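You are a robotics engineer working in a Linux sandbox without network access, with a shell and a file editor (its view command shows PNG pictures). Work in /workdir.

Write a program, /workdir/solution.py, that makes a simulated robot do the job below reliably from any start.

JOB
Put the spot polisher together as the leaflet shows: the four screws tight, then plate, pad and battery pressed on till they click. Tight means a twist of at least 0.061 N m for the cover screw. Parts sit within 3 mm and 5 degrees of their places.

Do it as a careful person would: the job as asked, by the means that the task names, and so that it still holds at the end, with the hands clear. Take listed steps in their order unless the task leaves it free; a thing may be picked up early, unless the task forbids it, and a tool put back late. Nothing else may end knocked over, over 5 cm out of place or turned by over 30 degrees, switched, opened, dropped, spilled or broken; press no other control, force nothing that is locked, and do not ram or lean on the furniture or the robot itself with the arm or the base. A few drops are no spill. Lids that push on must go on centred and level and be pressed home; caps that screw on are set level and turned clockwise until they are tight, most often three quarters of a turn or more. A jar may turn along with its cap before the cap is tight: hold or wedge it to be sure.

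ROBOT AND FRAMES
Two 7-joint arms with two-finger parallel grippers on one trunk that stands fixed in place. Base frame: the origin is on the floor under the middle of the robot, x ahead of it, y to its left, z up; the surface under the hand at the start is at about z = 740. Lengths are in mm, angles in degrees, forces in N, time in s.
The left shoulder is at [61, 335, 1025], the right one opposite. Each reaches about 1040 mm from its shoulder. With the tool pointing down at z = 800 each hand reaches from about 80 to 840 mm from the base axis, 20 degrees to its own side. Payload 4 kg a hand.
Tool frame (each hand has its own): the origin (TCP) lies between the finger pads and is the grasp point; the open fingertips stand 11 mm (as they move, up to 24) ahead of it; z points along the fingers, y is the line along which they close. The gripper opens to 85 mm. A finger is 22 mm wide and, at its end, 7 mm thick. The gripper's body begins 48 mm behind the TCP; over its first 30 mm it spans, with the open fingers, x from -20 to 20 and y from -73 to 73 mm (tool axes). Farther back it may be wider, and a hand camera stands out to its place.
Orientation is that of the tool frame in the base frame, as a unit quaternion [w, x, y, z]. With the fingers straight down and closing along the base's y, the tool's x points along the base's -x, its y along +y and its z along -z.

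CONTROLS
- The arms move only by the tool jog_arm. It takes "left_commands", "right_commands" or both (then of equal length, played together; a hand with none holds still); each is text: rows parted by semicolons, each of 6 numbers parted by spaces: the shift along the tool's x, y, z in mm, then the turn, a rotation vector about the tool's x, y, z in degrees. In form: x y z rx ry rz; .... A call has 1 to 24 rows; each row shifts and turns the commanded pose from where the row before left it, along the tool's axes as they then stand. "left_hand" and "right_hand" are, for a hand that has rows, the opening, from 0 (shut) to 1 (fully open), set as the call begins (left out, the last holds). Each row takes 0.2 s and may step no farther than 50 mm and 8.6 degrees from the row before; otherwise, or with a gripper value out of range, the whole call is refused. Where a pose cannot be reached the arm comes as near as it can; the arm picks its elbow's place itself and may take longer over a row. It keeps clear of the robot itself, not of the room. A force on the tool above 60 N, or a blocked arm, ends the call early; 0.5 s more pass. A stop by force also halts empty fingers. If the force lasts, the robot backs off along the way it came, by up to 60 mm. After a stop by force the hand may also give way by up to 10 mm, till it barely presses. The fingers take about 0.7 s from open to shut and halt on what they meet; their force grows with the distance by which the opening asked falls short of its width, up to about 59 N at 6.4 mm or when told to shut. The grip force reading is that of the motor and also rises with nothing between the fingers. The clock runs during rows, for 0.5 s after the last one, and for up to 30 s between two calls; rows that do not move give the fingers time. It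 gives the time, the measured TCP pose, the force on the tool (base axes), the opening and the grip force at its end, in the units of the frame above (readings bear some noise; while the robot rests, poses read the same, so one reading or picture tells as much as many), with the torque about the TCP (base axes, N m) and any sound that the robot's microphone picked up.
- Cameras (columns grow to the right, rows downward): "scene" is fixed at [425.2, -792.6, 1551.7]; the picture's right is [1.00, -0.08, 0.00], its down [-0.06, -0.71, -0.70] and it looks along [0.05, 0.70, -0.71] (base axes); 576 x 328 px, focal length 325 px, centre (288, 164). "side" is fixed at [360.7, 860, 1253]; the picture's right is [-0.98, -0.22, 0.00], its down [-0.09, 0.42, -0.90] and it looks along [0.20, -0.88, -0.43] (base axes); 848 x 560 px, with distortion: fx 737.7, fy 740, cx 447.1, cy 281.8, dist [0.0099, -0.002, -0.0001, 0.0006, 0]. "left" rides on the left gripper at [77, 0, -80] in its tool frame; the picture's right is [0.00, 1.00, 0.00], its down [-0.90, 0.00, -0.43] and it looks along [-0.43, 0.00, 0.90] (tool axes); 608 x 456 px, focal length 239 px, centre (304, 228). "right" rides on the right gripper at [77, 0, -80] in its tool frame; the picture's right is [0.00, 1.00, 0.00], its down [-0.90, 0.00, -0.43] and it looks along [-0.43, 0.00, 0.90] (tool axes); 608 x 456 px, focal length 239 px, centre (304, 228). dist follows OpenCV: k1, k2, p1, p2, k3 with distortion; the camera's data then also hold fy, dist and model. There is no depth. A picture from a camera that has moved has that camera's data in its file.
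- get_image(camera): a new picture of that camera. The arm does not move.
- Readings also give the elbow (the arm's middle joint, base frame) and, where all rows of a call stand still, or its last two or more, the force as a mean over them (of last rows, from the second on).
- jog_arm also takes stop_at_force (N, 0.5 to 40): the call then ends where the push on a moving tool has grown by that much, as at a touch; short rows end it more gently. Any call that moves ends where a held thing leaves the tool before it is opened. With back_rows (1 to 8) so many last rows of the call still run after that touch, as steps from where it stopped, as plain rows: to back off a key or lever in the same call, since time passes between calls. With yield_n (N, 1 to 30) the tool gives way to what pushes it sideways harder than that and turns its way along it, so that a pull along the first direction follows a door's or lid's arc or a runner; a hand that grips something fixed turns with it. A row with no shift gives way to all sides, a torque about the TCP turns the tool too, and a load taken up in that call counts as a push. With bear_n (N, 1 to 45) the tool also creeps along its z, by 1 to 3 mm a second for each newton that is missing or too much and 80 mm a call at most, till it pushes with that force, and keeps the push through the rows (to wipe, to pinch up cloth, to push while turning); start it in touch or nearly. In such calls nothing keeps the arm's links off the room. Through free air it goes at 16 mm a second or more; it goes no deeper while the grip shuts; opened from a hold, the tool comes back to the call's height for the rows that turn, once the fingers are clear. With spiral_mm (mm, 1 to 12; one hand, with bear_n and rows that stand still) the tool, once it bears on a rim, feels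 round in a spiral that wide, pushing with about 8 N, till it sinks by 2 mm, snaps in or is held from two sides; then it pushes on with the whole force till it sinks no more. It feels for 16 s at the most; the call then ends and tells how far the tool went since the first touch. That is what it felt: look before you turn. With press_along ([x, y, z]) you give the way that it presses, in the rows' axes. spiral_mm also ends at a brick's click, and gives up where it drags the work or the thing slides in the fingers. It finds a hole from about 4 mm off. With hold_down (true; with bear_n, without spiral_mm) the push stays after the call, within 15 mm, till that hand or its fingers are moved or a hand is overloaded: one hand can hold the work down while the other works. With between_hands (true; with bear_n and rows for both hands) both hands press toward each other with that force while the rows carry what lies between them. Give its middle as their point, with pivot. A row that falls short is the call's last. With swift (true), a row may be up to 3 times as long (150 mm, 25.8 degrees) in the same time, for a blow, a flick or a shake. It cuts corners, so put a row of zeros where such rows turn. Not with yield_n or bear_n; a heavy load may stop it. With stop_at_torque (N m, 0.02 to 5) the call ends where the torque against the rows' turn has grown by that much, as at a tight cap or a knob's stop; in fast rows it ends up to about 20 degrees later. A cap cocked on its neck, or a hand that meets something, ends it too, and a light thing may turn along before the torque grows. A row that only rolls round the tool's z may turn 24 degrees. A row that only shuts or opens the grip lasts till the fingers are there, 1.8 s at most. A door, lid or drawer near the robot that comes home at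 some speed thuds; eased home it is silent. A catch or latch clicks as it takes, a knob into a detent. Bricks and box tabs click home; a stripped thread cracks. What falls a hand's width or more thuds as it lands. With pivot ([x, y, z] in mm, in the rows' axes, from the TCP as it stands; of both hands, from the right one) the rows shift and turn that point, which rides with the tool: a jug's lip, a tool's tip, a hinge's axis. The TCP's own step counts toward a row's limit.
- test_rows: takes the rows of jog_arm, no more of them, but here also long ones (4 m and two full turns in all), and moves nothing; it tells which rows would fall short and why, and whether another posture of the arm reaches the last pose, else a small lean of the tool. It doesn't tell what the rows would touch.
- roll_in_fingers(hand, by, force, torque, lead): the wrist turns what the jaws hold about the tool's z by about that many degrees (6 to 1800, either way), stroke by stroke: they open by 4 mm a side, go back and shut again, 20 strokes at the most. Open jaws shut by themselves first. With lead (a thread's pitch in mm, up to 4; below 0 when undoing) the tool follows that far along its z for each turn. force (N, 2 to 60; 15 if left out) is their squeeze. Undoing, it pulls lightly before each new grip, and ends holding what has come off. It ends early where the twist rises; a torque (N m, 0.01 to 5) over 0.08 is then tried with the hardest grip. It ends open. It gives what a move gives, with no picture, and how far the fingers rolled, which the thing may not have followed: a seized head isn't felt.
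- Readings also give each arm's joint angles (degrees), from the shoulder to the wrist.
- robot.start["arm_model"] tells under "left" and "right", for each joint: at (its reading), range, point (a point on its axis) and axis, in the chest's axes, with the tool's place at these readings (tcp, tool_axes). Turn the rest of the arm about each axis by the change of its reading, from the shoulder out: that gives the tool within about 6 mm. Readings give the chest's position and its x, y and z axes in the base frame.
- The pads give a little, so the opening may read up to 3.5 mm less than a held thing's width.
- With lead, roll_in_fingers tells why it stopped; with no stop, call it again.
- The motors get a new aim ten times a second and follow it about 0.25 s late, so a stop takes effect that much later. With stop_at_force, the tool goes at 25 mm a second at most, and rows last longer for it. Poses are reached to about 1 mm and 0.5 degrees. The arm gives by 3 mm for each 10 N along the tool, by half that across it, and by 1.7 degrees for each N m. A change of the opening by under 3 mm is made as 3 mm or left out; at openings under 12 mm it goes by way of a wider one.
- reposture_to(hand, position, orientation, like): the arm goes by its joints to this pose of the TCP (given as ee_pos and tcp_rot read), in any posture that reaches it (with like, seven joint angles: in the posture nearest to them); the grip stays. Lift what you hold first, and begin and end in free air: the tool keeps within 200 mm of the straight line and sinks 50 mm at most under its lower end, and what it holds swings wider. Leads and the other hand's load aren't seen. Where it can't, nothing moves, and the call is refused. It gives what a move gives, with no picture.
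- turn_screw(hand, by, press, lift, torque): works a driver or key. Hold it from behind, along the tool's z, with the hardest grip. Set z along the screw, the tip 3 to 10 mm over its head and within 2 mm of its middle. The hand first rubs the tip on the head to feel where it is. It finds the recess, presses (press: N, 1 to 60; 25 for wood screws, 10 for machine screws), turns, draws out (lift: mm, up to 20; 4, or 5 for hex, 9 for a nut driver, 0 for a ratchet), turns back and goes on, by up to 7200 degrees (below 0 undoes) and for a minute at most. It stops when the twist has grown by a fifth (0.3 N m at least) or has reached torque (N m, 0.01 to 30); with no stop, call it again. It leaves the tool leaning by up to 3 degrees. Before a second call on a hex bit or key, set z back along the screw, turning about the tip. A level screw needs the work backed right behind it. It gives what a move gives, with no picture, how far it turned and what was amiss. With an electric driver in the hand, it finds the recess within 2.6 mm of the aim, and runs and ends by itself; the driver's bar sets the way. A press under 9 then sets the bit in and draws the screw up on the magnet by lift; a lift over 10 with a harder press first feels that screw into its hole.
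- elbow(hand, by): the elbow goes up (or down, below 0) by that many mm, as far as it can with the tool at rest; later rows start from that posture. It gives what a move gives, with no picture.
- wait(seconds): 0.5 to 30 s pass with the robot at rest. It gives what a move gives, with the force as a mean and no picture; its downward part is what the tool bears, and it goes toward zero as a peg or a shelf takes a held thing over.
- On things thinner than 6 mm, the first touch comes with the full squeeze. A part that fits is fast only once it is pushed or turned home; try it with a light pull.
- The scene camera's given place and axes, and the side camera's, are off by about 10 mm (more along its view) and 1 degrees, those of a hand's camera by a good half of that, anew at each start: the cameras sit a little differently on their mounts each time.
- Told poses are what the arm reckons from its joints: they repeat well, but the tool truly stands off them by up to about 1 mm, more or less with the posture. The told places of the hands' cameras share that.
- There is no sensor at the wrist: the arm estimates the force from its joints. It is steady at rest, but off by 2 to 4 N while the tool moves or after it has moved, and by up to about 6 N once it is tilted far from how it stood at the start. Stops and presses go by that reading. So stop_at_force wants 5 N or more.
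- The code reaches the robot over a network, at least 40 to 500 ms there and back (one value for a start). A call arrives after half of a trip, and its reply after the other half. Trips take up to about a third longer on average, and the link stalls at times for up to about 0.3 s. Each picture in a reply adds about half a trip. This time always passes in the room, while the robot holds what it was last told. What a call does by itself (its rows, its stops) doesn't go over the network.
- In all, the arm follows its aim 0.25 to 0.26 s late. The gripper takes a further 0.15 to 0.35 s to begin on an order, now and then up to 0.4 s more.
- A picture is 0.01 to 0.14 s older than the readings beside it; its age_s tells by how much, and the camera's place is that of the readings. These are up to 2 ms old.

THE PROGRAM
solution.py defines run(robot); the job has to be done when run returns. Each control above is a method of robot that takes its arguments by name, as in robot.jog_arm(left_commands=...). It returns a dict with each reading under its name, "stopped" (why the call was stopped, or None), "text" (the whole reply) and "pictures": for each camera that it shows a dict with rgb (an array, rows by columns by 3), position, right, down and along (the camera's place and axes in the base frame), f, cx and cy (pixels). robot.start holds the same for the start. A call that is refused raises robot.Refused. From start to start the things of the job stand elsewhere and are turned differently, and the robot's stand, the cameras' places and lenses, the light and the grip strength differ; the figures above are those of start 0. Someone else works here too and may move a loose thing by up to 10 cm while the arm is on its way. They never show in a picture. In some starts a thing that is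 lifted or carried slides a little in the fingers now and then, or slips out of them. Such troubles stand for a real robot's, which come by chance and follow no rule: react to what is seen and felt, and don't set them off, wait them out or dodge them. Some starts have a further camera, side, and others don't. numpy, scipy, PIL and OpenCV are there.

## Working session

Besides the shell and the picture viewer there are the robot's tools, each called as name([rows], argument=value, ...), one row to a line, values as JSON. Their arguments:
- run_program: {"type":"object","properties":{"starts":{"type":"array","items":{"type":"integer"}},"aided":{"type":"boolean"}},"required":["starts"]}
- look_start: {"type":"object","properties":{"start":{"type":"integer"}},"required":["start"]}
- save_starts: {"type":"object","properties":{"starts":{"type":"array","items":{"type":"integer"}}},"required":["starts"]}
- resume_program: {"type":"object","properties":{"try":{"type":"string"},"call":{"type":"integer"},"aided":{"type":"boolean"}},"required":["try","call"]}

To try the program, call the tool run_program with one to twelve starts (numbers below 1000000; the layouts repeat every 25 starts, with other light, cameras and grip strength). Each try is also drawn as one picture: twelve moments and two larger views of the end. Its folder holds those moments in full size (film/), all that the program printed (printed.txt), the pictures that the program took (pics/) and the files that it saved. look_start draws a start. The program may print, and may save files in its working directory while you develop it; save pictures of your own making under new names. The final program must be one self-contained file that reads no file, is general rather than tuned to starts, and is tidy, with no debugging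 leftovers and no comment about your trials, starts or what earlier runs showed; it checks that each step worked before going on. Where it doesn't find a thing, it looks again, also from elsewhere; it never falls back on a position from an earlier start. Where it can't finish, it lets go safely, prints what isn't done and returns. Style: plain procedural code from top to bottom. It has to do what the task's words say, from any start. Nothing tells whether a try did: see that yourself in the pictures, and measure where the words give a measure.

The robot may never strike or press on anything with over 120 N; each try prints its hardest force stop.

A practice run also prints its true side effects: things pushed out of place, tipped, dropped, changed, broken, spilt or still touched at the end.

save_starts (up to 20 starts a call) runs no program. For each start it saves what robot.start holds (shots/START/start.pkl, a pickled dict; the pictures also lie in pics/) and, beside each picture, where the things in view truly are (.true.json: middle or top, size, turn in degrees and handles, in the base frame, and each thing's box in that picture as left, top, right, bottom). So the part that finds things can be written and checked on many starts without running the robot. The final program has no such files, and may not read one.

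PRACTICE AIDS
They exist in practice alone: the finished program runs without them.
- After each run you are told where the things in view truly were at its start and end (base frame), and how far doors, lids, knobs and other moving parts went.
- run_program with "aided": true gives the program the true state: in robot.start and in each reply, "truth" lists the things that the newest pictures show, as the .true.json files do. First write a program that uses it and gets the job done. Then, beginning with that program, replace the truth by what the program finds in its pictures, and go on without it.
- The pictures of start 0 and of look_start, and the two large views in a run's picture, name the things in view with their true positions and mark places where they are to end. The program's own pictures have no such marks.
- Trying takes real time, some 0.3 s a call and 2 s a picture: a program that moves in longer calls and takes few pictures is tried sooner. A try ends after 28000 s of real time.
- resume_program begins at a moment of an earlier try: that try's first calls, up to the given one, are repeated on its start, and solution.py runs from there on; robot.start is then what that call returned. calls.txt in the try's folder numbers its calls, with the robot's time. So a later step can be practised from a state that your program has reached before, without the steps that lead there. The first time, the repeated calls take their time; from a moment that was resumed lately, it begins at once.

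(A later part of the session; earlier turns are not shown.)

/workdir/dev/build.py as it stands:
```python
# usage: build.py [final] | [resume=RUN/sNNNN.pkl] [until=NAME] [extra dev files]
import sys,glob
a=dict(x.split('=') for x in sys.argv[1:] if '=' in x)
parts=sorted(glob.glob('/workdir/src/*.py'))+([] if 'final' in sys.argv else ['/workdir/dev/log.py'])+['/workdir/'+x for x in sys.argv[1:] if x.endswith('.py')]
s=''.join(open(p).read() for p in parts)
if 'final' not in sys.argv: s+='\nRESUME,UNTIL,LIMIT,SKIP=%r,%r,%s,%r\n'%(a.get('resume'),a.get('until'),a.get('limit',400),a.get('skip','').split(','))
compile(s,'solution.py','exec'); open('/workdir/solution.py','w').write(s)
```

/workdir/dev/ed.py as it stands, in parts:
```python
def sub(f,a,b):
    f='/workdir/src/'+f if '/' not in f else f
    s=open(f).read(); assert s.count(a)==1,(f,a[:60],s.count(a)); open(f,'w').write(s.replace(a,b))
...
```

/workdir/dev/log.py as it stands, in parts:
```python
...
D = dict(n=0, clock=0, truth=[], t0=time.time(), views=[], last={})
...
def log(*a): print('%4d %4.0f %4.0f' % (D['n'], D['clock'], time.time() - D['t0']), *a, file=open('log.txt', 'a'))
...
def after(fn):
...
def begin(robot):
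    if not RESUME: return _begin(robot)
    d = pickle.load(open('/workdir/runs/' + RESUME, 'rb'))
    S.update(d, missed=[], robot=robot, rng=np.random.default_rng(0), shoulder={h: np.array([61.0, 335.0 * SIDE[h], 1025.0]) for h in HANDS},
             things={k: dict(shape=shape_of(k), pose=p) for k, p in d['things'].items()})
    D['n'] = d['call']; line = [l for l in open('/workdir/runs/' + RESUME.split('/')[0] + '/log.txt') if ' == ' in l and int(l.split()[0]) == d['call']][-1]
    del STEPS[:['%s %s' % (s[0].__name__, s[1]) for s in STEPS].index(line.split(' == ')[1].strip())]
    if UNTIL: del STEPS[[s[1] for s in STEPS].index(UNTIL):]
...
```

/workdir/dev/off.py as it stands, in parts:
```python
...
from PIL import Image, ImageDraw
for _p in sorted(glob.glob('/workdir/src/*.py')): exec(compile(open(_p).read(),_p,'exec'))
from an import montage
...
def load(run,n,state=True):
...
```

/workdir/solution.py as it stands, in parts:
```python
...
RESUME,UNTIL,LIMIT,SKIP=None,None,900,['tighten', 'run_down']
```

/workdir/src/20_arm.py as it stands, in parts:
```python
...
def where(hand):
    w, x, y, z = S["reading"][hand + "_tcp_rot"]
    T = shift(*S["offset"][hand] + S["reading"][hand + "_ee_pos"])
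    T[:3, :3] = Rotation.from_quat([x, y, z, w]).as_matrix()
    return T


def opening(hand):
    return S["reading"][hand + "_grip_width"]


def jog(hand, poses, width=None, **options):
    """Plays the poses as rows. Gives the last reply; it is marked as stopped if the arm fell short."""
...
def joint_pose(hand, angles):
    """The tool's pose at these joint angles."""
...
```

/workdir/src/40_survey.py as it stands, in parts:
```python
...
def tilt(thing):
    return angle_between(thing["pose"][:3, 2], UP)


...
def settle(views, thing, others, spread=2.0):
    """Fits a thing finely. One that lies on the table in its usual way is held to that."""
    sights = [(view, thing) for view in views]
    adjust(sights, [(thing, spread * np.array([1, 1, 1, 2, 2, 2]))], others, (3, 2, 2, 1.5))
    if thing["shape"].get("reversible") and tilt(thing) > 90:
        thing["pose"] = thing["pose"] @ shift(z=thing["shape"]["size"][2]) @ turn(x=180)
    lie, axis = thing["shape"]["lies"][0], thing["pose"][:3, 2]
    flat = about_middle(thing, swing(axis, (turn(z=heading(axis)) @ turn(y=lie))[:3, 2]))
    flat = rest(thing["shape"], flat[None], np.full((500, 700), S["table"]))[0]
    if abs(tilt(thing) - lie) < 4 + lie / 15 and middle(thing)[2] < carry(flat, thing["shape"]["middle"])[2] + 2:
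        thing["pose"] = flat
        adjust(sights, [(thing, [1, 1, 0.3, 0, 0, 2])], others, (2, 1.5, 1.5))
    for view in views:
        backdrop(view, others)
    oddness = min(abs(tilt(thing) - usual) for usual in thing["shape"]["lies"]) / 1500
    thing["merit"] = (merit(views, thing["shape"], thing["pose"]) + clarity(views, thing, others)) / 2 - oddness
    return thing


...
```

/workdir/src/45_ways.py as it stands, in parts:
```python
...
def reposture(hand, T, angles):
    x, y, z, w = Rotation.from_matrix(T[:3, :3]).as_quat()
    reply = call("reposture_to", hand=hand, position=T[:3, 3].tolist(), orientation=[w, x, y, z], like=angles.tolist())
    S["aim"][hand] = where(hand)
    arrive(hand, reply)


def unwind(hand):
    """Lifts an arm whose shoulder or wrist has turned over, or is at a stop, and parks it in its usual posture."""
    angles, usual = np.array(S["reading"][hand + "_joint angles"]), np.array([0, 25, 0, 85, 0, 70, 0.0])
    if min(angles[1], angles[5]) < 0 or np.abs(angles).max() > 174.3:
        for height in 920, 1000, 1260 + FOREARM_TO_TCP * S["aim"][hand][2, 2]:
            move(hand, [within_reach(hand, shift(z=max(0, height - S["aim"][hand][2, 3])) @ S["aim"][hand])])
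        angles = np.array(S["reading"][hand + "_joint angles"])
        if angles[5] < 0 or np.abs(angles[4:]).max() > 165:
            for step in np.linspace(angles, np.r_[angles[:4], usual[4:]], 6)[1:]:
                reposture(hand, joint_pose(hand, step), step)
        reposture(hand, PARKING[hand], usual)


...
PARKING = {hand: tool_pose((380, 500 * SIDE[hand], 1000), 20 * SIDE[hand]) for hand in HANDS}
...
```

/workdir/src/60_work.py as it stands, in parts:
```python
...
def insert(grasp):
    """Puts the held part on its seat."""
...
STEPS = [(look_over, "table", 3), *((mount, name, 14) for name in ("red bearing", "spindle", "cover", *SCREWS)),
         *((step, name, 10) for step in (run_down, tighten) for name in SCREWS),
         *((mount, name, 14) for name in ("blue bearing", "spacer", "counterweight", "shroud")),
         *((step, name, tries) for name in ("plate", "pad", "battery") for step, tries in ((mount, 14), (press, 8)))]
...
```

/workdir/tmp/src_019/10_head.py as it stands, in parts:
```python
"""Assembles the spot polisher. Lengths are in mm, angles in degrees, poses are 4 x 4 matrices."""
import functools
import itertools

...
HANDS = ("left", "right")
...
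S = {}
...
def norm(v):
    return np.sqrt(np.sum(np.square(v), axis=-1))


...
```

```bash
cd /workdir; cat > tmp/e1.py <<'EOF'
import sys; sys.path.insert(0,'dev')
from ed import *
sub('src/40_survey.py','''oddness = min(abs(tilt(thing) - usual) for usual in thing["shape"]["lies"]) / 1500''','''oddness = min(90, *(abs(tilt(thing) - usual) for usual in thing["shape"]["lies"])) / 1500''')
import glob
for f in glob.glob('src/*.py'):
    s=open(f).read(); s2=s.replace('FOREARM_TO_TCP','WRIST').replace('309.5','WRIST')
    if s2!=s: open(f,'w').write(s2)
sub('src/10_head.py','S = {}\n','WRIST = 309.5  # from the wrist joint to the TCP\nS = {}\n')
EOF
python3 tmp/e1.py; grep -n "WRIST\|oddness =" src/*.py; ls runs | tail -20; ls runs/030_start123/*.pkl | grep "/s0"; ls runs/030_start113/*.pkl | grep "/s0"; cat dev/ed.py dev/lg.py
```

```text
src/10_head.py:13:WRIST = 309.5  # from the wrist joint to the TCP
src/20_arm.py:8:    span = T[:3, 3] - WRIST * z - S["shoulder"][hand]
src/20_arm.py:22:    wrist = T[:3, 3] - WRIST * T[:3, 2]
src/40_survey.py:44:    oddness = min(90, *(abs(tilt(thing) - usual) for usual in thing["shape"]["lies"])) / 1500
src/45_ways.py:18:    span = T[:3, 3] - WRIST * T[:3, 2] - S["shoulder"][hand]
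src/45_ways.py:34:        for height in 920, 1000, 1260 + WRIST * S["aim"][hand][2, 2]:
027_start102
027_start103
027_start106
027_start108
027_start110
027_start113
027_start115
028_start106
029_start102
029_start106
029_start113
029_start115
030_start113
030_start116
030_start117
030_start118
030_start119
030_start121
030_start123
030_start124
runs/030_start123/s0000.pkl
runs/030_start123/s0028.pkl
runs/030_start123/s0056.pkl
runs/030_start123/s0081.pkl
runs/030_start123/s0107.pkl
runs/030_start113/s0000.pkl
runs/030_start113/s0028.pkl
runs/030_start113/s0057.pkl
runs/030_start113/s0082.pkl
runs/030_start113/s0110.pkl
runs/030_start113/s0160.pkl
runs/030_start113/s0190.pkl
runs/030_start113/s0218.pkl
runs/030_start113/s0333.pkl
runs/030_start113/s0359.pkl
runs/030_start113/s0385.pkl
runs/030_start113/s0410.pkl
runs/030_start113/s0436.pkl
runs/030_start113/s0461.pkl
runs/030_start113/s0479.pkl
def sub(f,a,b):
    f='/workdir/src/'+f if '/' not in f else f
    s=open(f).read(); assert s.count(a)==1,(f,a[:60],s.count(a)); open(f,'w').write(s.replace(a,b))
def func(f,name,new):
    import re
    f='/workdir/src/'+f if '/' not in f else f
    s=open(f).read(); m=re.search(r'^def %s\(.*?(?=^\S|\Z)'%name,s,re.S|re.M); assert m,name
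    tail=m[0][len(m[0].rstrip('\n')):]
    open(f,'w').write(s[:m.start()]+(new.strip('\n')+tail if new else '')+s[m.end():])
import sys,re
run=sys.argv[1]; lo=int(sys.argv[2]) if len(sys.argv)>2 else 0; hi=int(sys.argv[3]) if len(sys.argv)>3 else 1e9
for l in open(f'/workdir/runs/{run}/log.txt'):
    m=re.match(r'\s*(\d+)\s+(\d+)\s+(\d+) (.*)',l)
    if not m: print(l.rstrip()[:200]); continue
    if not lo<=int(m[1])<=hi or 'STOP stopped in row 3' in l and 'sank' in l or 'SEATED' in l: continue
    s=re.sub(r' +',' ',m[4]).replace('[ ','[').replace(' ]',']').replace(' views merit','v').replace('true tilt','T').replace(' tilt',' t')
    s=re.sub(r"spiral: \['the \w+ tool went since the first touch: (.*?)', 'stopped in row \d+ \(\w+ hand\): (.{25}).*",r'spiral \1 \2',s)
    s=re.sub(r'stopped in row.*force.*','STOPF',s); s=re.sub(r' hd \S+','',s)
    print(m[1],m[2],s[:190])
```

```bash
cd /workdir; python3 dev/lg.py 030_start123 105 140 | head -30; sed -n '1,400p' runs/030_start123/jogs.txt | awk '$1>=118 && $1<=128' | cut -c1-260; ls runs/030_start123/v01*.pkl | head -20; ls shots | head -40
```

```text
107 238  seen cover 3v 0.67 [579.9 190.4 813.7] t 0.1 yaw -179.9 | err [-0.1 0.4 -0.3] T 0 yaw 90.0 2s
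107 238 == mount screw 1
115 253  seen screw 1 3v 0.59 [476.6 -88.7 743.8] t 84.0 yaw -102.3 | err [-1.4 -0.7 0.8] T 83 yaw 12.0 4s
115 253  plan right w8 pitch40 lean44 x8.5 d3.0 o28/20 c7.7 [552.9 217.3 802.2] 4s
120 271  touch planned 0.9 found [0.5 0.1 0.8] F [-0.4, -2.1, 4.5] offset [0.1 0.3 0.6]
122 274  took merit 0.72 w 8.1 g 47.9 short [0.6 -0. 0.6] offset [0.1 0.3 0.6]
124 281  REACH
124 281 !! the right arm was stopped: out of reach; trying again
126 284 !! a move was refused: it found no way there; nothing moved; trying again
128 285 !! a move was refused: it found no way there; nothing moved; trying again
130 287 !! a move was refused: it found no way there; nothing moved; trying again
132 289 !! a move was refused: it found no way there; nothing moved; trying again
134 291 !! a move was refused: it found no way there; nothing moved; trying again
136 292 !! a move was refused: it found no way there; nothing moved; trying again
138 294 !! a move was refused: it found no way there; nothing moved; trying again
140 296 !! a move was refused: it found no way there; nothing moved; trying again
119 right 6 [ 0.3  1.2 36.9 -0.1  0.  -0.1] {'stop_at_force': 9.0} aim0 [ 470.1 -130.4  791.9] -> [ 474.3 -105.1  765.4] F [0.7, -1.6, 0.3] w 28.9 0.0 J [ 18.  51.  22. 122. -97.  59. -15.] 
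120 right 4 [2.  0.  2.1 0.  0.  0. ] {} aim0 [ 474.  -105.3  765.2] -> [ 474.5 -105.2  765.1] F [-0.4, -2.1, 4.5] w 28.9 0.0 J [ 18.  51.  22. 122. -97.  59. -15.] 
121 right 1 [0. 0. 0. 0. 0. 0.] {'right_hand': 0.0} aim0 [ 474.  -105.3  762.3] -> [ 474.9 -105.1  765.3] F [-0.2, -2.3, 6.5] w 8.1 48.4 J [ 17.  51.  22. 122. -97.  59. -15.] 
122 right 5 [-17.4   0.  -18.    0.    0.    0. ] {} aim0 [ 474.  -105.3  762.3] -> [ 474.3 -104.8  787.6] F [0.9, -1.3, -0.7] w 8.1 47.9 J [ 18.  48.  22. 122. -94.  58. -19.] 
123 right 24 [-24.  137.3  62.7  17.  -13.7 155.8] {} aim0 [ 474.2 -105.1  787.5] -> [514.3 100.1 849.6] F [0.9, -1.3, 0.3] w 8.1 48.2 J [  54.   39.    7.  102. -143.  -11. -171.] 
124 right 16 [ 79.  -44.5  26.  -16.   -2.6  88.1] {} aim0 [512.1 100.9 849.6] -> [521.9 136.9 855.6] F [2.1, -1.6, -0.7] w 8.1 48.2 J [  70.   44.   26.   93. -176.  -17. -175.] 
125 right 2 [ 25.2  25.5 -53.4   0.    0.    0. ] {} aim0 [521.9 136.9 855.6] -> [521.5 136.4 920.2] F [1.0, -0.8, -0.8] w 8.1 47.7 J [  70.   38.   26.   90. -174.  -26. -173.] 
126 right 2 [ 31.4  31.7 -66.4   0.    0.    0. ] {} aim0 [521.9 136.9 920. ] -> [522.8 136.7 999.9] F [1.5, 0.3, 1.4] w 8.1 47.7 J [  69.   33.   25.   83. -173.  -38. -171.] 
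127 right 1 [0. 0. 0. 0. 0. 0.] {} aim0 [ 521.9  136.9 1000. ] -> [522.9 137.  999.8] F [1.2, 0.4, 1.8] w 8.1 47.6 J [  69.   33.   25.   83. -173.  -38. -171.] 
128 right 1 [0. 0. 0. 0. 0. 0.] {} aim0 [ 521.9  136.9 1000. ] -> [522.9 137.  999.7] F [1.4, 0.5, 1.8] w 8.1 48.0 J [  69.   33.   25.   83. -173.  -38. -171.] 
runs/030_start123/v0103.pkl
runs/030_start123/v0105.pkl
runs/030_start123/v0107.pkl
runs/030_start123/v0109.pkl
runs/030_start123/v0112.pkl
runs/030_start123/v0115.pkl
runs/030_start123/v0118.pkl
0
1
10
11
12
13
14
15
16
17
18
19
2
20
21
22
23
24
25
26
27
28
29
3
30
31
32
33
34
35
36
37
38
39
4
5
6
7
8
9
```

```bash
cd /workdir; python3 dev/lg.py 030_start113 455 | grep -v "press aim" | head -50; cat runs/030_start113/printed.txt | tail -20
```

```text
461 1111  seen plate 3v 0.72 [579.9 189.6 870.2] t 0.4 yaw 89.9 | err [-0.1 -0.4 0.2] T 0 yaw -36.0 2s
461 1111 == press plate
472 1130  heard snap
479 1142  seen plate 3v 0.69 [580.9 189. 869.3] t 0.2 yaw 89.8 | err [-0.1 -1. 0.3] T 0 yaw -36.0 2s
479 1142 == mount pad
487 1155  seen pad 3v 0.79 [708.2 -14. 751.7] t 0.0 yaw 100.9 | err [0.2 -1. 0.7] T 0 yaw 99.0 2s
487 1155  plan left w32 pitch10 lean10 x-0.0 d6.3 o76/68 c1.7 [580.1 189.3 879.6] 0s
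493 1168  took merit 0.93 w 29.2 g 37.1 short [0. -0. -0.] offset [0. 0.6 0.3]
494 1172  STOP stopped in row 12 (left hand): the held thing left the tool; the commanded pose is now the measured one
494 1172 !! the pad slipped out; trying again
495 1173  heard thud
501 1185  seen pad 3v 0.09 [579.1 179.2 890.9] t 0.7 yaw 119.4 | err [-69.9 73.2 134.9] T 170 yaw 37.0 2s
526 1228 stock table 740.6 H [580.1 189.3 740.6] missing ['pad'] 5s
534 1246 stock table 740.6 H [580.1 189.3 740.6] missing ['pad'] 2s
544 1269 stock table 740.6 H [580.1 189.3 740.6] missing ['pad'] 2s
552 1283 stock table 740.6 H [580.1 189.3 740.6] missing ['pad'] 2s
561 1303 stock table 740.6 H [580.1 189.3 740.6] missing ['pad'] 2s
561 1303 Traceback (most recent call last):
  File "solution.py", line 1825, in run
    try: _run(Proxy(robot))
         ~~~~^^^^^^^^^^^^^^
  File "solution.py", line 1700, in run
    persist(*step)
    ~~~~~~~^^^^^^^
  File "solution.py", line 1812, in persist
    D['deadline'] = D['clock'] + (LIMIT if D['clock'] else 1e9); _persist(step, name, tries); D['deadline'] = 1e9
                                                                 ~~~~~~~~^^^^^^^^^^^^^^^^^^^
  File "solution.py", line 1652, in persist
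    if step(name, notes):
       ~~~~^^^^^^^^^^^^^
  File "solution.py", line 1528, in mount
    locate(name)
    ~~~~~~^^^^^^
  File "solution.py", line 1078, in locate
    take_stock(hunt(), [name], least)
    ~~~~~~~~~~^^^^^^^^^^^^^^^^^^^^^^^
  File "solution.py", line 1746, in new
    t = time.time(); r = old(*a, **k); D['dt'] = time.time() - t; hook(r, *a, **k); return r
                         ~~~^^^^^^^^^
  File "solution.py", line 888, in take_stock
    found = max(filter(None, (find(name, views, TABLE, tumbled) for tumbled in attitudes)), key=lambda t: t["merit"], default=None)
  File "solution.py", line 888, in <genexpr>
    found = max(filter(None, (find(name, views, TABLE, tumbled) for tumbled in attitudes)), key=lambda t: t["merit"], default=None)
                              ~~~~^^^^^^^^^^^^^^^^^^^^^^^^^^^^^
  File "solution.py", line 842, in find
    found = [settle(views, dict(shape=shape, pose=pose), others) for pose in search(views, shape, others, tumbled, region)]
                                                                             ~~~~~~^^^^^^^^^^^^^^^^^^^^^^^^^^^^^^^^^^^^^^^
  File "solution.py", line 778, in search
    poses = guesses(views, shape, 12000 if tumbled else 3000, tumbled, region)
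  File "solution.py", line 749, in guesses
    ~~~~~~~~~~^^^^^^^^^^^^^^^^^^^^^^^
  File "solution.py", line 1746, in new
    t = time.time(); r = old(*a, **k); D['dt'] = time.time() - t; hook(r, *a, **k); return r
                         ~~~^^^^^^^^^
  File "solution.py", line 888, in take_stock
    found = max(filter(None, (find(name, views, TABLE, tumbled) for tumbled in attitudes)), key=lambda t: t["merit"], default=None)
  File "solution.py", line 888, in <genexpr>
    found = max(filter(None, (find(name, views, TABLE, tumbled) for tumbled in attitudes)), key=lambda t: t["merit"], default=None)
                              ~~~~^^^^^^^^^^^^^^^^^^^^^^^^^^^^^
  File "solution.py", line 842, in find
    found = [settle(views, dict(shape=shape, pose=pose), others) for pose in search(views, shape, others, tumbled, region)]
                                                                             ~~~~~~^^^^^^^^^^^^^^^^^^^^^^^^^^^^^^^^^^^^^^^
  File "solution.py", line 778, in search
    poses = guesses(views, shape, 12000 if tumbled else 3000, tumbled, region)
  File "solution.py", line 749, in guesses
    rays = np.vstack(rays)
    return _nx.concatenate(arrs, 0, dtype=dtype, casting=casting)
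           ~~~~~~~~~~~~~~~^^^^^^^^^^^^^^^^^^^^^^^^^^^^^^^^^^^^^^^
ValueError: need at least one array to concatenate
```

```bash
cd /workdir; python3 - <<'EOF'
import sys; sys.path.insert(0,'dev')
from ed import *
sub('dev/log.py',"    D['n'] = d['call']; line","    robot.start = dict(pickle.load(open('/workdir/shots/%d/start.pkl' % (int(RESUME.split('/')[0].split('start')[1]) % 25), 'rb')), **robot.start)\n    D['n'] = d['call']; line")
EOF
cat > tmp/x_unwind.py <<'EOF'

def test_unwind(name, notes):
    S["reading"] = dict(S["robot"].start); S["aim"] = {h: where(h) for h in HANDS}
    log(S["reading"]["right_joint angles"], where("right")[:3, 3])
    unwind("right")
    log(S["reading"]["right_joint angles"], where("right")[:3, 3], opening("right"))
    return True
@after('reposture')
def _(r, hand, T, angles): log('rep', angles, S["reading"][hand + "_joint angles"], where(hand)[:3, 3])
def finish(): pass
_b2 = begin
def begin(robot):
    _b2(robot); STEPS[:] = [(test_unwind, "x", 1)]
EOF
python3 dev/build.py resume=030_start123/s0107.pkl limit=900 tmp/x_unwind.py
```

```text
(no output)
```

resume_program(try="030_start123", call=126, aided=true)

```text
start 123: the program ran to its end; ended at 289 s after 5 calls; force stops 0; side effects: spot screw2 is still touched; picture: runs/031_start123/film.png
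truly, at the start (base frame, mm): small red bearing middle [753.0, 314.0, 746.0], turned -66.0 degrees; spindle gear middle [655.0, -270.0, 780.0], turned -16.0 degrees; gear cover middle [523.0, 486.0, 751.0], turned -176.0 degrees; large blue bearing middle [416.0, 241.0, 747.0], turned 125.0 degrees; spindle spacer middle [488.0, 315.0, 744.0], turned 60.0 degrees; brass counterweight middle [679.0, 399.0, 746.0], turned 103.0 degrees; head shroud middle [778.0, 243.0, 761.0], turned -5.0 degrees; cover screw middle [774.0, -252.0, 743.0], turned -22.0 degrees; cover screw middle [478.0, -88.0, 743.0], turned 12.0 degrees; cover screw middle [493.0, -235.0, 743.0], turned 107.0 degrees; cover screw middle [556.0, -297.0, 743.0], turned 105.0 degrees; backing plate middle [454.0, 129.0, 755.0], turned -135.0 degrees; spot pad middle [730.0, 123.0, 751.0], turned -101.0 degrees; slim battery pack middle [786.0, -100.0, 769.0], turned 2.0 degrees; tee hex key middle [605.0, -245.0, 797.0], turned -90.0 degrees
truly, at the end (base frame, mm): small red bearing middle [580.0, 190.0, 788.0], turned -3.0 degrees; spindle gear middle [580.0, 190.0, 825.0], turned 24.0 degrees; gear cover middle [580.0, 190.0, 814.0], turned 90.0 degrees; large blue bearing middle [416.0, 241.0, 747.0], turned 125.0 degrees; spindle spacer middle [488.0, 315.0, 744.0], turned 60.0 degrees; brass counterweight middle [679.0, 399.0, 746.0], turned 103.0 degrees; head shroud middle [778.0, 243.0, 761.0], turned -5.0 degrees; cover screw middle [774.0, -252.0, 743.0], turned -22.0 degrees; cover screw middle [619.0, 211.0, 1088.0], turned -99.0 degrees; cover screw middle [493.0, -235.0, 743.0], turned 107.0 degrees; cover screw middle [556.0, -297.0, 743.0], turned 105.0 degrees; backing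 plate middle [454.0, 129.0, 755.0], turned -135.0 degrees; spot pad middle [730.0, 123.0, 751.0], turned -101.0 degrees; slim battery pack middle [786.0, -100.0, 769.0], turned 2.0 degrees
a move was refused: it found no way there; nothing moved; trying again
Stopped: the work on the x does not check out. Not done: test_unwind x.
```

```bash
cd /workdir; cat runs/031_start123/log.txt; cat runs/031_start123/jogs.txt | cut -c1-250; tail -8 runs/031_start123/calls.txt | cut -c1-400
```

```text
 107    0  337 == test_unwind x
 107    0  337 [68.8, 32.7, 24.7, 82.7, -173.2, -38.1, -171.2] [522.6 136.3 998.8]
 111  289  350       REPOSTURE right None
 111  289  350 rep [  68.8   32.5   24.7   82.5 -138.5  -16.7 -136.9] [68.1, 32.3, 23.6, 82.5, -136.8, -17.0, -138.0] [ 598.2  199.1 1101.7]
 111  289  350 !! a move was refused: it found no way there; nothing moved; trying again
 111  289  350 !! Stopped: the work on the x does not check out. Not done: test_unwind x.
108 right 1 [0. 0. 0. 0. 0. 0.] {} aim0 [522.6 136.3 998.8] -> [522.7 136.6 998.8] F [1.3, 0.4, 1.8] w 8.1 47.4 J [  69.   33.   25.   83. -173.  -38. -171.] 
109 right 1 [ 0.5  0.5 -1.   0.   0.   0. ] {} aim0 [522.6 136.3 998.8] -> [522.5 136.7 999.8] F [1.1, 0.4, 1.8] w 8.1 47.8 J [  69.   33.   25.   83. -173.  -38. -171.] 
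110 right 1 [ 1.  1. -2.  0.  0.  0.] {} aim0 [ 522.6  136.3 1000. ] -> [ 522.6  136.6 1002.4] F [0.4, 0.8, 1.1] w 8.1 47.8 J [  69.   32.   25.   82. -173.  -38. -171.] 
123 279.8 s jog_arm
124 281.4 s jog_arm
125 282.5 s jog_arm
126 283.5 s jog_arm
127 284.3 s jog_arm
128 285.1 s jog_arm
129 285.9 s jog_arm
130 289.0 s reposture_to
```

```bash
cd /workdir; python3 - <<'EOF'
import sys; sys.path.insert(0,'dev')
from ed import *
sub('45_ways.py','''                reposture(hand, joint_pose(hand, step), step)
''','''                with contextlib.suppress(Trouble):
                    reposture(hand, joint_pose(hand, step), step)
''')
sub('10_head.py','import functools\n','import contextlib\nimport functools\n')
EOF
python3 dev/build.py resume=030_start123/s0107.pkl limit=900 tmp/x_unwind.py
```

```text
(no output)
```

resume_program(try="030_start123", call=126, aided=true)

```text
start 123: the program ran to its end; ended at 289 s after 9 calls; force stops 0; side effects: spot screw2 is still touched; picture: runs/032_start123/film.png
truly, at the start (base frame, mm): small red bearing middle [753.0, 314.0, 746.0], turned -66.0 degrees; spindle gear middle [655.0, -270.0, 780.0], turned -16.0 degrees; gear cover middle [523.0, 486.0, 751.0], turned -176.0 degrees; large blue bearing middle [416.0, 241.0, 747.0], turned 125.0 degrees; spindle spacer middle [488.0, 315.0, 744.0], turned 60.0 degrees; brass counterweight middle [679.0, 399.0, 746.0], turned 103.0 degrees; head shroud middle [778.0, 243.0, 761.0], turned -5.0 degrees; cover screw middle [774.0, -252.0, 743.0], turned -22.0 degrees; cover screw middle [478.0, -88.0, 743.0], turned 12.0 degrees; cover screw middle [493.0, -235.0, 743.0], turned 107.0 degrees; cover screw middle [556.0, -297.0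, 743.0], turned 105.0 degrees; backing plate middle [454.0, 129.0, 755.0], turned -135.0 degrees; spot pad middle [730.0, 123.0, 751.0], turned -101.0 degrees; slim battery pack middle [786.0, -100.0, 769.0], turned 2.0 degrees; tee hex key middle [605.0, -245.0, 797.0], turned -90.0 degrees
truly, at the end (base frame, mm): spindle gear middle [580.0, 190.0, 825.0], turned 24.0 degrees; gear cover middle [580.0, 190.0, 814.0], turned 90.0 degrees; large blue bearing middle [416.0, 241.0, 747.0], turned 125.0 degrees; spindle spacer middle [488.0, 315.0, 744.0], turned 60.0 degrees; brass counterweight middle [679.0, 399.0, 746.0], turned 103.0 degrees; head shroud middle [778.0, 243.0, 761.0], turned -5.0 degrees; cover screw middle [774.0, -252.0, 743.0], turned -22.0 degrees; cover screw middle [619.0, 211.0, 1088.0], turned -100.0 degrees; cover screw middle [493.0, -235.0, 743.0], turned 107.0 degrees; cover screw middle [556.0, -297.0, 743.0], turned 105.0 degrees; backing plate middle [454.0, 129.0, 755.0], turned -135.0 degrees; spot pad middle [730.0, 123.0, 751.0], turned -101.0 degrees; slim battery pack middle [786.0, -100.0, 769.0], turned 2.0 degrees
a move was refused: it found no way there; nothing moved; trying again
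Stopped: the work on the x does not check out. Not done: test_unwind x.
```

```bash
cd /workdir; cat runs/032_start123/log.txt
```

```text
 107    0    1 == test_unwind x
 107    0    1 [68.8, 32.7, 24.7, 82.7, -173.2, -38.1, -171.2] [522.6 136.3 998.8]
 111  289   14       REPOSTURE right None
 111  289   14 rep [  68.8   32.5   24.7   82.5 -138.5  -16.7 -136.9] [68.7, 32.5, 24.4, 82.5, -137.6, -16.9, -137.6] [ 598.   199.2 1101. ]
 111  289   16 !! a move was refused: it found no way there; nothing moved; trying again
 111  289   16 !! Stopped: the work on the x does not check out. Not done: test_unwind x.
```

```bash
cd /workdir; cat > tmp/x_unwind.py <<'EOF'

def test_unwind(name, notes):
    hand = "right"
    S["reading"] = dict(S["robot"].start); S["aim"] = {h: where(h) for h in HANDS}
    log(S["reading"]["left_joint angles"], where("left")[:3, 3], S["reading"]["left_elbow"], S["reading"]["right_elbow"])
    log(S["robot"].start["arm_model"][hand]["range"])
    angles, usual = np.array(S["reading"][hand + "_joint angles"]), np.array([0, 25, 0, 85, 0, 70, 0.0])
    for step in np.linspace(angles, np.r_[angles[:4], usual[4:]], 11)[1:]:
        T = joint_pose(hand, step)
        try: reposture(hand, T, step)
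        except Trouble as t: log(step, T[:3, 3], T[:3, 2], t)
    angles = np.array(S["reading"][hand + "_joint angles"])
    for step in np.linspace(angles, np.r_[angles[:4], usual[4:]], 8)[1:]:
        a = np.array(S["reading"][hand + "_joint angles"])
        r = jog(hand, [joint_pose(hand, q) for q in np.linspace(a, step, 9)[1:]])
        log('jog', step, S["reading"][hand + "_joint angles"], r["stopped"], r["text"][-200:] if r["stopped"] else "")
    reposture(hand, PARKING[hand], usual)
    return True
@after('reposture')
def _(r, hand, T, angles): log('rep', angles, S["reading"][hand + "_joint angles"], where(hand)[:3, 3])
def finish(): pass
_b2 = begin
def begin(robot):
    _b2(robot); STEPS[:] = [(test_unwind, "x", 1)]
EOF
python3 dev/build.py resume=030_start123/s0107.pkl limit=900 tmp/x_unwind.py
```

```text
(no output)
```

resume_program(try="030_start123", call=126)

```text
start 123: the program ran to its end; ended at 321 s after 18 calls; force stops 0; side effects: spot screw2 is still touched; picture: runs/033_start123/film.png
truly, at the start (base frame, mm): small red bearing middle [753.0, 314.0, 746.0], turned -66.0 degrees; spindle gear middle [655.0, -270.0, 780.0], turned -16.0 degrees; gear cover middle [523.0, 486.0, 751.0], turned -176.0 degrees; large blue bearing middle [416.0, 241.0, 747.0], turned 125.0 degrees; spindle spacer middle [488.0, 315.0, 744.0], turned 60.0 degrees; brass counterweight middle [679.0, 399.0, 746.0], turned 103.0 degrees; head shroud middle [778.0, 243.0, 761.0], turned -5.0 degrees; cover screw middle [774.0, -252.0, 743.0], turned -22.0 degrees; cover screw middle [478.0, -88.0, 743.0], turned 12.0 degrees; cover screw middle [493.0, -235.0, 743.0], turned 107.0 degrees; cover screw middle [556.0, -297.0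, 743.0], turned 105.0 degrees; backing plate middle [454.0, 129.0, 755.0], turned -135.0 degrees; spot pad middle [730.0, 123.0, 751.0], turned -101.0 degrees; slim battery pack middle [786.0, -100.0, 769.0], turned 2.0 degrees; tee hex key middle [605.0, -245.0, 797.0], turned -90.0 degrees
truly, at the end (base frame, mm): spindle gear middle [580.0, 190.0, 825.0], turned 24.0 degrees; gear cover middle [580.0, 190.0, 814.0], turned 90.0 degrees; large blue bearing middle [416.0, 241.0, 747.0], turned 125.0 degrees; spindle spacer middle [488.0, 315.0, 744.0], turned 60.0 degrees; brass counterweight middle [679.0, 399.0, 746.0], turned 103.0 degrees; head shroud middle [778.0, 243.0, 761.0], turned -5.0 degrees; cover screw middle [382.0, -502.0, 973.0], turned 136.0 degrees; cover screw middle [493.0, -235.0, 743.0], turned 107.0 degrees; cover screw middle [556.0, -297.0, 743.0], turned 105.0 degrees; backing plate middle [454.0, 129.0, 755.0], turned -135.0 degrees; spot pad middle [730.0, 123.0, 751.0], turned -101.0 degrees; slim battery pack middle [786.0, -100.0, 769.0], turned 2.0 degrees; tee hex key middle [605.0, -245.0, 797.0], turned -90.0 degrees
The spot polisher is assembled.
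```

```bash
cd /workdir; cat runs/033_start123/log.txt | cut -c1-300
```

```text
 107    0    1 == test_unwind x
 107    0    1 [-48.3, 11.4, -24.0, 103.7, 5.1, 65.7, 2.4] [ 377.1  499.7 1000.9] [109.1, 393.9, 1438.1] [149.0, -118.1, 1376.9]
 107    0    1 [[-175.0, 175.0], [-126.0, 126.0], [-175.0, 175.0], [2.0, 145.0], [-175.0, 175.0], [-117.0, 117.0], [-175.0, 175.0]]
 108  285    3       REPOSTURE right None
 108  285    3 rep [  68.8   32.7   24.7   82.7 -155.9  -27.3 -154.1] [68.9, 32.7, 24.9, 82.5, -156.6, -27.4, -153.5] [ 576.   159.3 1049.4]
 109  287    7       REPOSTURE right None
 109  287    7 rep [  68.8   32.7   24.7   82.7 -138.6  -16.5 -137. ] [69.3, 32.8, 25.5, 82.8, -139.3, -16.2, -136.4] [ 597.3  199.7 1098.1]
 110  289   10       REPOSTURE right None
 110  289   10 rep [  68.8   32.7   24.7   82.7 -121.2   -5.7 -119.8] [69.1, 32.7, 25.3, 82.8, -122.3, -5.1, -118.7] [ 587.9  249.  1131.3]
 111  291   13       REPOSTURE right None
 111  291   13 rep [  68.8   32.7   24.7   82.7 -103.9    5.1 -102.7] [68.2, 32.6, 23.5, 82.6, -103.2, 4.4, -103.3] [ 551.7  294.1 1139.1]
 112  292   15       REPOSTURE right None
 112  292   15 rep [ 68.8  32.7  24.7  82.7 -86.6  15.9 -85.6] [69.5, 32.8, 25.8, 82.9, -88.0, 16.3, -84.7] [ 501.4  320.1 1120. ]
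 113  294   18       REPOSTURE right None
 113  294   18 rep [ 68.8  32.7  24.7  82.7 -69.3  26.8 -68.5] [69.1, 32.9, 25.4, 82.8, -70.6, 27.2, -67.7] [ 449.5  318.  1077.6]
 114  296   21       REPOSTURE right None
 114  296   21 rep [ 68.8  32.7  24.7  82.7 -52.   37.6 -51.4] [69.4, 32.9, 25.8, 82.5, -52.5, 38.2, -51.0] [ 408.   282.1 1025.2]
 115  297   23       REPOSTURE right None
 115  297   23 rep [ 68.8  32.7  24.7  82.7 -34.6  48.4 -34.2] [69.2, 32.7, 25.4, 82.9, -35.4, 48.4, -33.5] [384.8 214.1 977.5]
 116  299   26       REPOSTURE right None
 116  299   26 rep [ 68.8  32.7  24.7  82.7 -17.3  59.2 -17.1] [69.2, 32.7, 25.3, 82.6, -17.4, 59.5, -17.1] [382.9 122.6 950.9]
 117  301   29       REPOSTURE right None
 117  301   29 rep [68.8 32.7 24.7 82.7  0.  70.   0. ] [68.7, 32.7, 24.7, 82.7, -0.1, 70.0, 0.2] [400.3  22.4 955. ]
 118  303   32 jog [68.7 32.7 24.7 82.7 -0.1 70.   0.2] [68.7, 32.7, 24.7, 82.7, -0.1, 70.0, 0.2] None 
 119  305   35 jog [68.7 32.7 24.7 82.7 -0.1 70.   0.1] [68.7, 32.7, 24.7, 82.7, -0.1, 70.0, 0.2] None 
 120  307   38 jog [68.7 32.7 24.7 82.7 -0.1 70.   0.1] [68.8, 32.7, 24.7, 82.7, -0.1, 70.0, 0.1] None 
 121  309   42 jog [68.7 32.7 24.7 82.7 -0.  70.   0.1] [68.8, 32.7, 24.7, 82.7, -0.1, 70.0, 0.1] None 
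 122  312   45 jog [68.7 32.7 24.7 82.7 -0.  70.   0.1] [68.8, 32.7, 24.7, 82.7, -0.1, 70.0, 0.0] None 
 123  314   49 jog [68.7 32.7 24.7 82.7 -0.  70.   0. ] [68.8, 32.6, 24.6, 82.6, -0.1, 70.2, 0.0] None 
 124  316   52 jog [68.7 32.7 24.7 82.7  0.  70.   0. ] [68.8, 32.6, 24.6, 82.6, 0.0, 70.2, 0.0] None 
 125  321   61       REPOSTURE right None
 125  321   61 rep [ 0. 25.  0. 85.  0. 70.  0.] [-18.9, 10.4, 11.0, 104.0, -2.0, 66.1, 10.8] [ 379.7 -500.2  999.6]
 125  321   61 !! The spot polisher is assembled.
```

```bash
cd /workdir; python3 - <<'EOF'
import sys; sys.path.insert(0,'dev')
from ed import *
sub('45_ways.py','usual[4:]], 6)[1:]','usual[4:]], 11)[1:]')
EOF
python3 dev/build.py resume=030_start123/s0107.pkl limit=900 until="screw 3"
```

```text
(no output)
```

resume_program(try="030_start123", call=107, aided=true)

```text
start 123: the program ran to its end; ended at 441 s after 81 calls; force stops 0; side effects: none; picture: runs/034_start123/film.png
truly, at the start (base frame, mm): small red bearing middle [753.0, 314.0, 746.0], turned -66.0 degrees; spindle gear middle [655.0, -270.0, 780.0], turned -16.0 degrees; gear cover middle [523.0, 486.0, 751.0], turned -176.0 degrees; large blue bearing middle [416.0, 241.0, 747.0], turned 125.0 degrees; spindle spacer middle [488.0, 315.0, 744.0], turned 60.0 degrees; brass counterweight middle [679.0, 399.0, 746.0], turned 103.0 degrees; head shroud middle [778.0, 243.0, 761.0], turned -5.0 degrees; cover screw middle [774.0, -252.0, 743.0], turned -22.0 degrees; cover screw middle [478.0, -88.0, 743.0], turned 12.0 degrees; cover screw middle [493.0, -235.0, 743.0], turned 107.0 degrees; cover screw middle [556.0, -297.0, 743.0], turned 105.0 degrees; backing plate middle [454.0, 129.0,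 755.0], turned -135.0 degrees; spot pad middle [730.0, 123.0, 751.0], turned -101.0 degrees; slim battery pack middle [786.0, -100.0, 769.0], turned 2.0 degrees; tee hex key middle [605.0, -245.0, 797.0], turned -90.0 degrees
truly, at the end (base frame, mm): small red bearing middle [580.0, 190.0, 788.0], turned -3.0 degrees; spindle gear middle [580.0, 190.0, 825.0], turned 24.0 degrees; gear cover middle [580.0, 190.0, 814.0], turned 90.0 degrees; large blue bearing middle [416.0, 241.0, 747.0], turned 125.0 degrees; spindle spacer middle [488.0, 315.0, 744.0], turned 60.0 degrees; brass counterweight middle [679.0, 399.0, 746.0], turned 103.0 degrees; head shroud middle [778.0, 243.0, 761.0], turned -5.0 degrees; cover screw middle [774.0, -252.0, 743.0], turned -22.0 degrees; cover screw middle [553.0, 217.0, 807.0], turned 163.0 degrees; cover screw middle [607.0, 217.0, 807.0], turned 76.0 degrees; cover screw middle [556.0, -297.0, 743.0], turned 105.0 degrees; backing plate middle [454.0, 129.0, 755.0], turned -135.0 degrees; spot pad middle [730.0, 123.0, 751.0], turned -101.0 degrees; slim battery pack middle [786.0, -100.0, 769.0], turned 2.0 degrees; tee hex key middle [605.0, -245.0, 797.0], turned -90.0 degrees
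The spot polisher is assembled.
```

```bash
cd /workdir; python3 dev/lg.py 034_start123 | grep -v "press aim"; cut -c1-230 runs/034_start123/jogs.txt | awk '$1>=122 && $1<=128'
```

```text
107 0 == mount screw 1
115 251  seen screw 1 3v 0.60 [476.6 -88.5 743.7] t 84.0 yaw -102.3 | err [-1.4 -0.5 0.7] T 83 yaw 12.0 3s
115 251  plan right w8 pitch40 lean44 x8.5 d3.0 o28/20 c7.7 [552.9 217.3 802.2] 2s
120 270  touch planned 0.6 found [0.9 -0.3 0.4] F [-1.1, -1.8, 5.2] offset [0. 0.1 0.6]
122 273  took merit 0.69 w 8.1 g 48.0 short [0.4 -0. 0.5] offset [0. 0.1 0.6]
125 281  hold slid [0.2 -0. 0.] [0. 0. -0.4] w 8.1 g 47.6 offset [0. 0.8 -0.9] [552.3 217.5 827.7] t 0.3 yaw -179.7 | err [-0.7 0.5 -1.3] T 1 yaw 163.0
127 285  peck high -0.2 [533.2 217.3 833.4] [-0.4 0.7] F [1.2, 0.7, 1.3] w 8.1 
127 285  pecked True
137 306  seen screw 1 3v 0.63 [553. 217.2 806.9] t 0.3 yaw 180.0 | err [0. 0.2 -0.1] T 0 yaw 163.0 1s
137 306 == mount screw 2
146 324  seen screw 2 3v 0.69 [491.4 -236. 744.1] t 84.0 yaw -141.5 | err [-1.6 -1. 1.1] T 83 yaw 107.0 2s
146 324  plan right STAGE w8 pitch-90 lean6 x5.0 d3.0 o28/20 c12.5 [449.8 -104.3 743.1] 30s
151 362  touch planned 0.9 found [-0.3 0.5 -0.5] F [-1.5, 0.0, 4.4] offset [-0.7 -0.6 0.2]
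153 365  took merit 0.63 w 8.1 g 48.2 short [0.1 -0. 0.9] offset [-0.7 -0.6 0.2]
155 369  lower from 12 high -1.0 [-0.1 -0.] F [0.4, 0.0, 1.2] 
166 389  seen screw 2 3v 0.72 [438.8 -109.9 743.9] t 84.0 yaw -160.9 | err [-1.2 -0.9 0.9] T 83 yaw 94.0 2s
166 389  plan left w8 pitch-40 lean44 x-8.5 d3.0 o28/20 c7.1 [606.9 217.3 802.2] 1s
171 406  touch planned 0.6 found [-0.2 -0.2 -0.1] F [1.1, -0.7, 2.0] offset [-1.3 0.1 -0.2]
173 409  took merit 0.74 w 8.1 g 47.8 short [-0.4 -0. 0.5] offset [-1.3 0.1 -0.2]
175 414  hold slid [0.3 0.2 0.2] [-0.1 0.1 -0.3] w 8.1 g 47.7 offset [0. -0.1 0.5] [609.3 217. 828.6] t 0.1 yaw 60.2 | err [0.3 1. -0.4] T 1 yaw 78.0
177 418  peck high 0.2 [616.5 234.3 833.8] [0.3 -0.3] F [1.7, 0.2, 1.5] w 8.1 
177 418  pecked True
186 433  seen screw 2 3v 0.62 [607.2 217.2 807.] t 0.9 yaw 60.0 | err [0.2 0.2 0.] T 0 yaw 76.0 1s
186 433 !! The spot polisher is assembled.
122 right 5 [-17.4   0.  -18.    0.    0.    0. ] {} aim0 [ 474.2 -105.4  762.8] -> [ 474.7 -105.1  788.2] F [-2.2, -0.8, -0.2] w 8.1 48.0 J [ 18.  48.  22. 121. -93.  58. -20.] 
123 right 24 [-212.5 -170.1  -29.7   -1.    52.3  -88.9] {} aim0 [ 474.5 -105.2  788. ] -> [524.7 175.  859.6] F [-0.2, 0.4, -1.0] w 8.1 47.6 J [ 65.  56.  34.  58. -22.  61. -52.] 
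124 right 9 [-10.3 -43.3  10.6   0.3  26.8 -13.9] {} aim0 [525.7 175.3 860.9] -> [532.6 216.7 848.9] F [1.0, -0.4, 0.1] w 8.1 47.6 J [ 85.  63.  48.  69. -10.  39. -58.] 
126 right 1 [-0.8  0.1  1.8 -0.  -0.   0.4] {} aim0 [532.6 217.4 847.4] -> [532.6 217.5 845.4] F [0.5, 0.5, 0.4] w 8.1 48.2 J [ 85.  63.  49.  68. -10.  39. -59.] 
127 right 11 [-7.7  0.1  9.2  0.   0.   0. ] {'stop_at_force': 9.0} aim0 [533.2 217.3 845.4] -> [532.7 218.  833.3] F [1.2, 0.7, 1.3] w 8.1 47.7 J [ 85.  64.  48.  69. -10.  38. -59.] 
128 right 1 [0. 0. 0. 0. 0. 0.] {'right_hand': 0.2411764705882353} aim0 [533.2 217.3 833.4] -> [532.7 218.  833.4] F [1.2, 0.7, 1.3] w 20.8 0.0 J [ 85.  64.  48.  69. -10.  38. -59.] 
```

```bash
cd /workdir; python3 - <<'EOF'
import sys; sys.path.insert(0,'dev')
from ed import *
sub('dev/log.py',"    D['n'] = d['call']; line","""    if any(norm(np.array(robot.start[h + '_ee_pos']) - S['reading'][h + '_ee_pos']) > 3 for h in HANDS):
        S['reading'] = dict(robot.start); S['aim'] = {h: where(h) for h in HANDS}; S['busy'] = set(HANDS)
    D['n'] = d['call']; line""")
EOF
python3 dev/build.py resume=030_start113/s0479.pkl limit=900 until="battery"
```

```text
(no output)
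```

resume_program(try="030_start113", call=495, aided=true)

```text
start 113: the program ran to its end; ended at 1386 s after 96 calls; force stops 0; side effects: none; picture: runs/035_start113/film.png
truly, at the start (base frame, mm): small red bearing middle [709.0, 388.0, 746.0], turned -102.0 degrees; spindle gear middle [661.0, -297.0, 780.0], turned 60.0 degrees; gear cover middle [713.0, 463.0, 751.0], turned -76.0 degrees; large blue bearing middle [731.0, 281.0, 747.0], turned 94.0 degrees; spindle spacer middle [680.0, 302.0, 744.0], turned -35.0 degrees; brass counterweight middle [554.0, 308.0, 746.0], turned 174.0 degrees; head shroud middle [463.0, 277.0, 761.0], turned -131.0 degrees; cover screw middle [667.0, -142.0, 743.0], turned -36.0 degrees; cover screw middle [520.0, -144.0, 743.0], turned 108.0 degrees; cover screw middle [367.0, 11.0, 743.0], turned -87.0 degrees; cover screw middle [415.0, -70.0, 743.0], turned -170.0 degrees; backing plate middle [712.0, 84.0, 755.0], turned 153.0 degrees; spot pad middle [708.0, -13.0, 751.0], turned 99.0 degrees; slim battery pack middle [458.0, 47.0, 769.0], turned -170.0 degrees; tee hex key middle [605.0, -245.0, 797.0], turned -90.0 degrees
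truly, at the end (base frame, mm): small red bearing middle [580.0, 190.0, 788.0], turned -124.0 degrees; spindle gear middle [580.0, 190.0, 825.0], turned 106.0 degrees; gear cover middle [580.0, 190.0, 814.0], turned -90.0 degrees; large blue bearing middle [580.0, 190.0, 825.0], turned 43.0 degrees; brass counterweight middle [580.0, 186.0, 847.0], turned -85.0 degrees; head shroud middle [580.0, 191.0, 830.0], turned -147.0 degrees; cover screw middle [553.0, 217.0, 807.0], turned 161.0 degrees; cover screw middle [607.0, 163.0, 807.0], turned -73.0 degrees; cover screw middle [553.0, 163.0, 807.0], turned -101.0 degrees; cover screw middle [607.0, 217.0, 807.0], turned 44.0 degrees; backing plate middle [580.0, 190.0, 869.0], turned -31.0 degrees; spot pad middle [580.0, 190.0, 889.0], turned -61.0 degrees; slim battery pack middle [458.0, 47.0, 769.0], turned -170.0 degrees; tee hex key middle [605.0, -245.0, 797.0], turned -90.0 degrees
the right arm was stopped: out of reach; trying again
the fingers did not close on the pad as they should; trying again
The spot polisher is assembled.
```

```bash
cd /workdir; python3 dev/lg.py 035_start113 | grep -v "press aim"
```

```text
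479 0 == mount pad
488 1188  seen pad 3v 0.64 [648.8 105. 756.5] t 169.7 yaw 44.1 | err [-0.2 -1. 0.5] T 170 yaw 37.0 4s
496 1207  seen pad 3v 0.58 [648. 105. 756.5] t 168.4 yaw 44.3 | err [-1. -1. 0.5] T 170 yaw 37.0 2s
496 1207  plan right STAGE w32 pitch-160 lean8 x0.1 d1.2 o76/68 c17.0 [450.1 -100. 774.7] 25s
502 1252  took merit 0.43 w 33.7 g 7.3 short [-0. -0. -0.] offset [-0.2 -0.6 0.1]
504 1257  lower from 12 high 2.9 [0.6 0.4] F [-0.7, 1.6, 5.1] 
507 1262  REACH
507 1262 !! the right arm was stopped: out of reach; trying again
516 1275  seen pad 3v 0.79 [483.5 -101.8 751.5] t 0.0 yaw 79.1 | err [-0.5 -0.8 0.5] T 0 yaw 133.0 2s
525 1288  seen pad 3v 0.77 [483.5 -101.5 751.5] t 0.0 yaw -66.3 | err [-0.5 -0.5 0.5] T 0 yaw 133.0 2s
525 1288  plan left w32 pitch0 lean0 x0.0 d8.8 o76/68 c1.7 [580.1 189.3 879.6] 0s
532 1307 !! the fingers did not close on the pad as they should; trying again
541 1319  seen pad 3v 0.80 [483.8 -101.3 751.6] t 0.0 yaw -66.1 | err [-0.2 -0.3 0.6] T 0 yaw 135.0 2s
541 1319  plan left w32 pitch0 lean0 x0.0 d8.8 o76/68 c1.6 [580.1 189.3 879.6] 0s
547 1332  took merit 0.82 w 31.4 g 11.8 short [0. 0. 0.] offset [0.3 0.4 0.4]
550 1339  hold slid [-0. -0. 0.] [0. 0. 0.] w 31.4 g 12.1 offset [0.3 0.4 0.] [580.3 189.5 904.4] t 0.0 yaw 90.0 | err [0.3 -0.5 1.4] T 0 yaw -67.0
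551 1341  lower from 16 high 5.2 [0.8 -0.4] F [-2.4, -1.1, 0.6] STOPF
559 1355  seen pad 3v 0.74 [580.6 189.5 890.7] t 1.0 yaw 90.2 | err [0.6 -0.5 0.7] T 0 yaw -61.0 2s
559 1355 == press pad
566 1367  heard snap
573 1379  seen pad 3v 0.81 [579.9 189.2 889.1] t 0.5 yaw 121.5 | err [-0.1 -0.8 0.1] T 0 yaw -61.0 2s
573 1379 !! The spot polisher is assembled.
```

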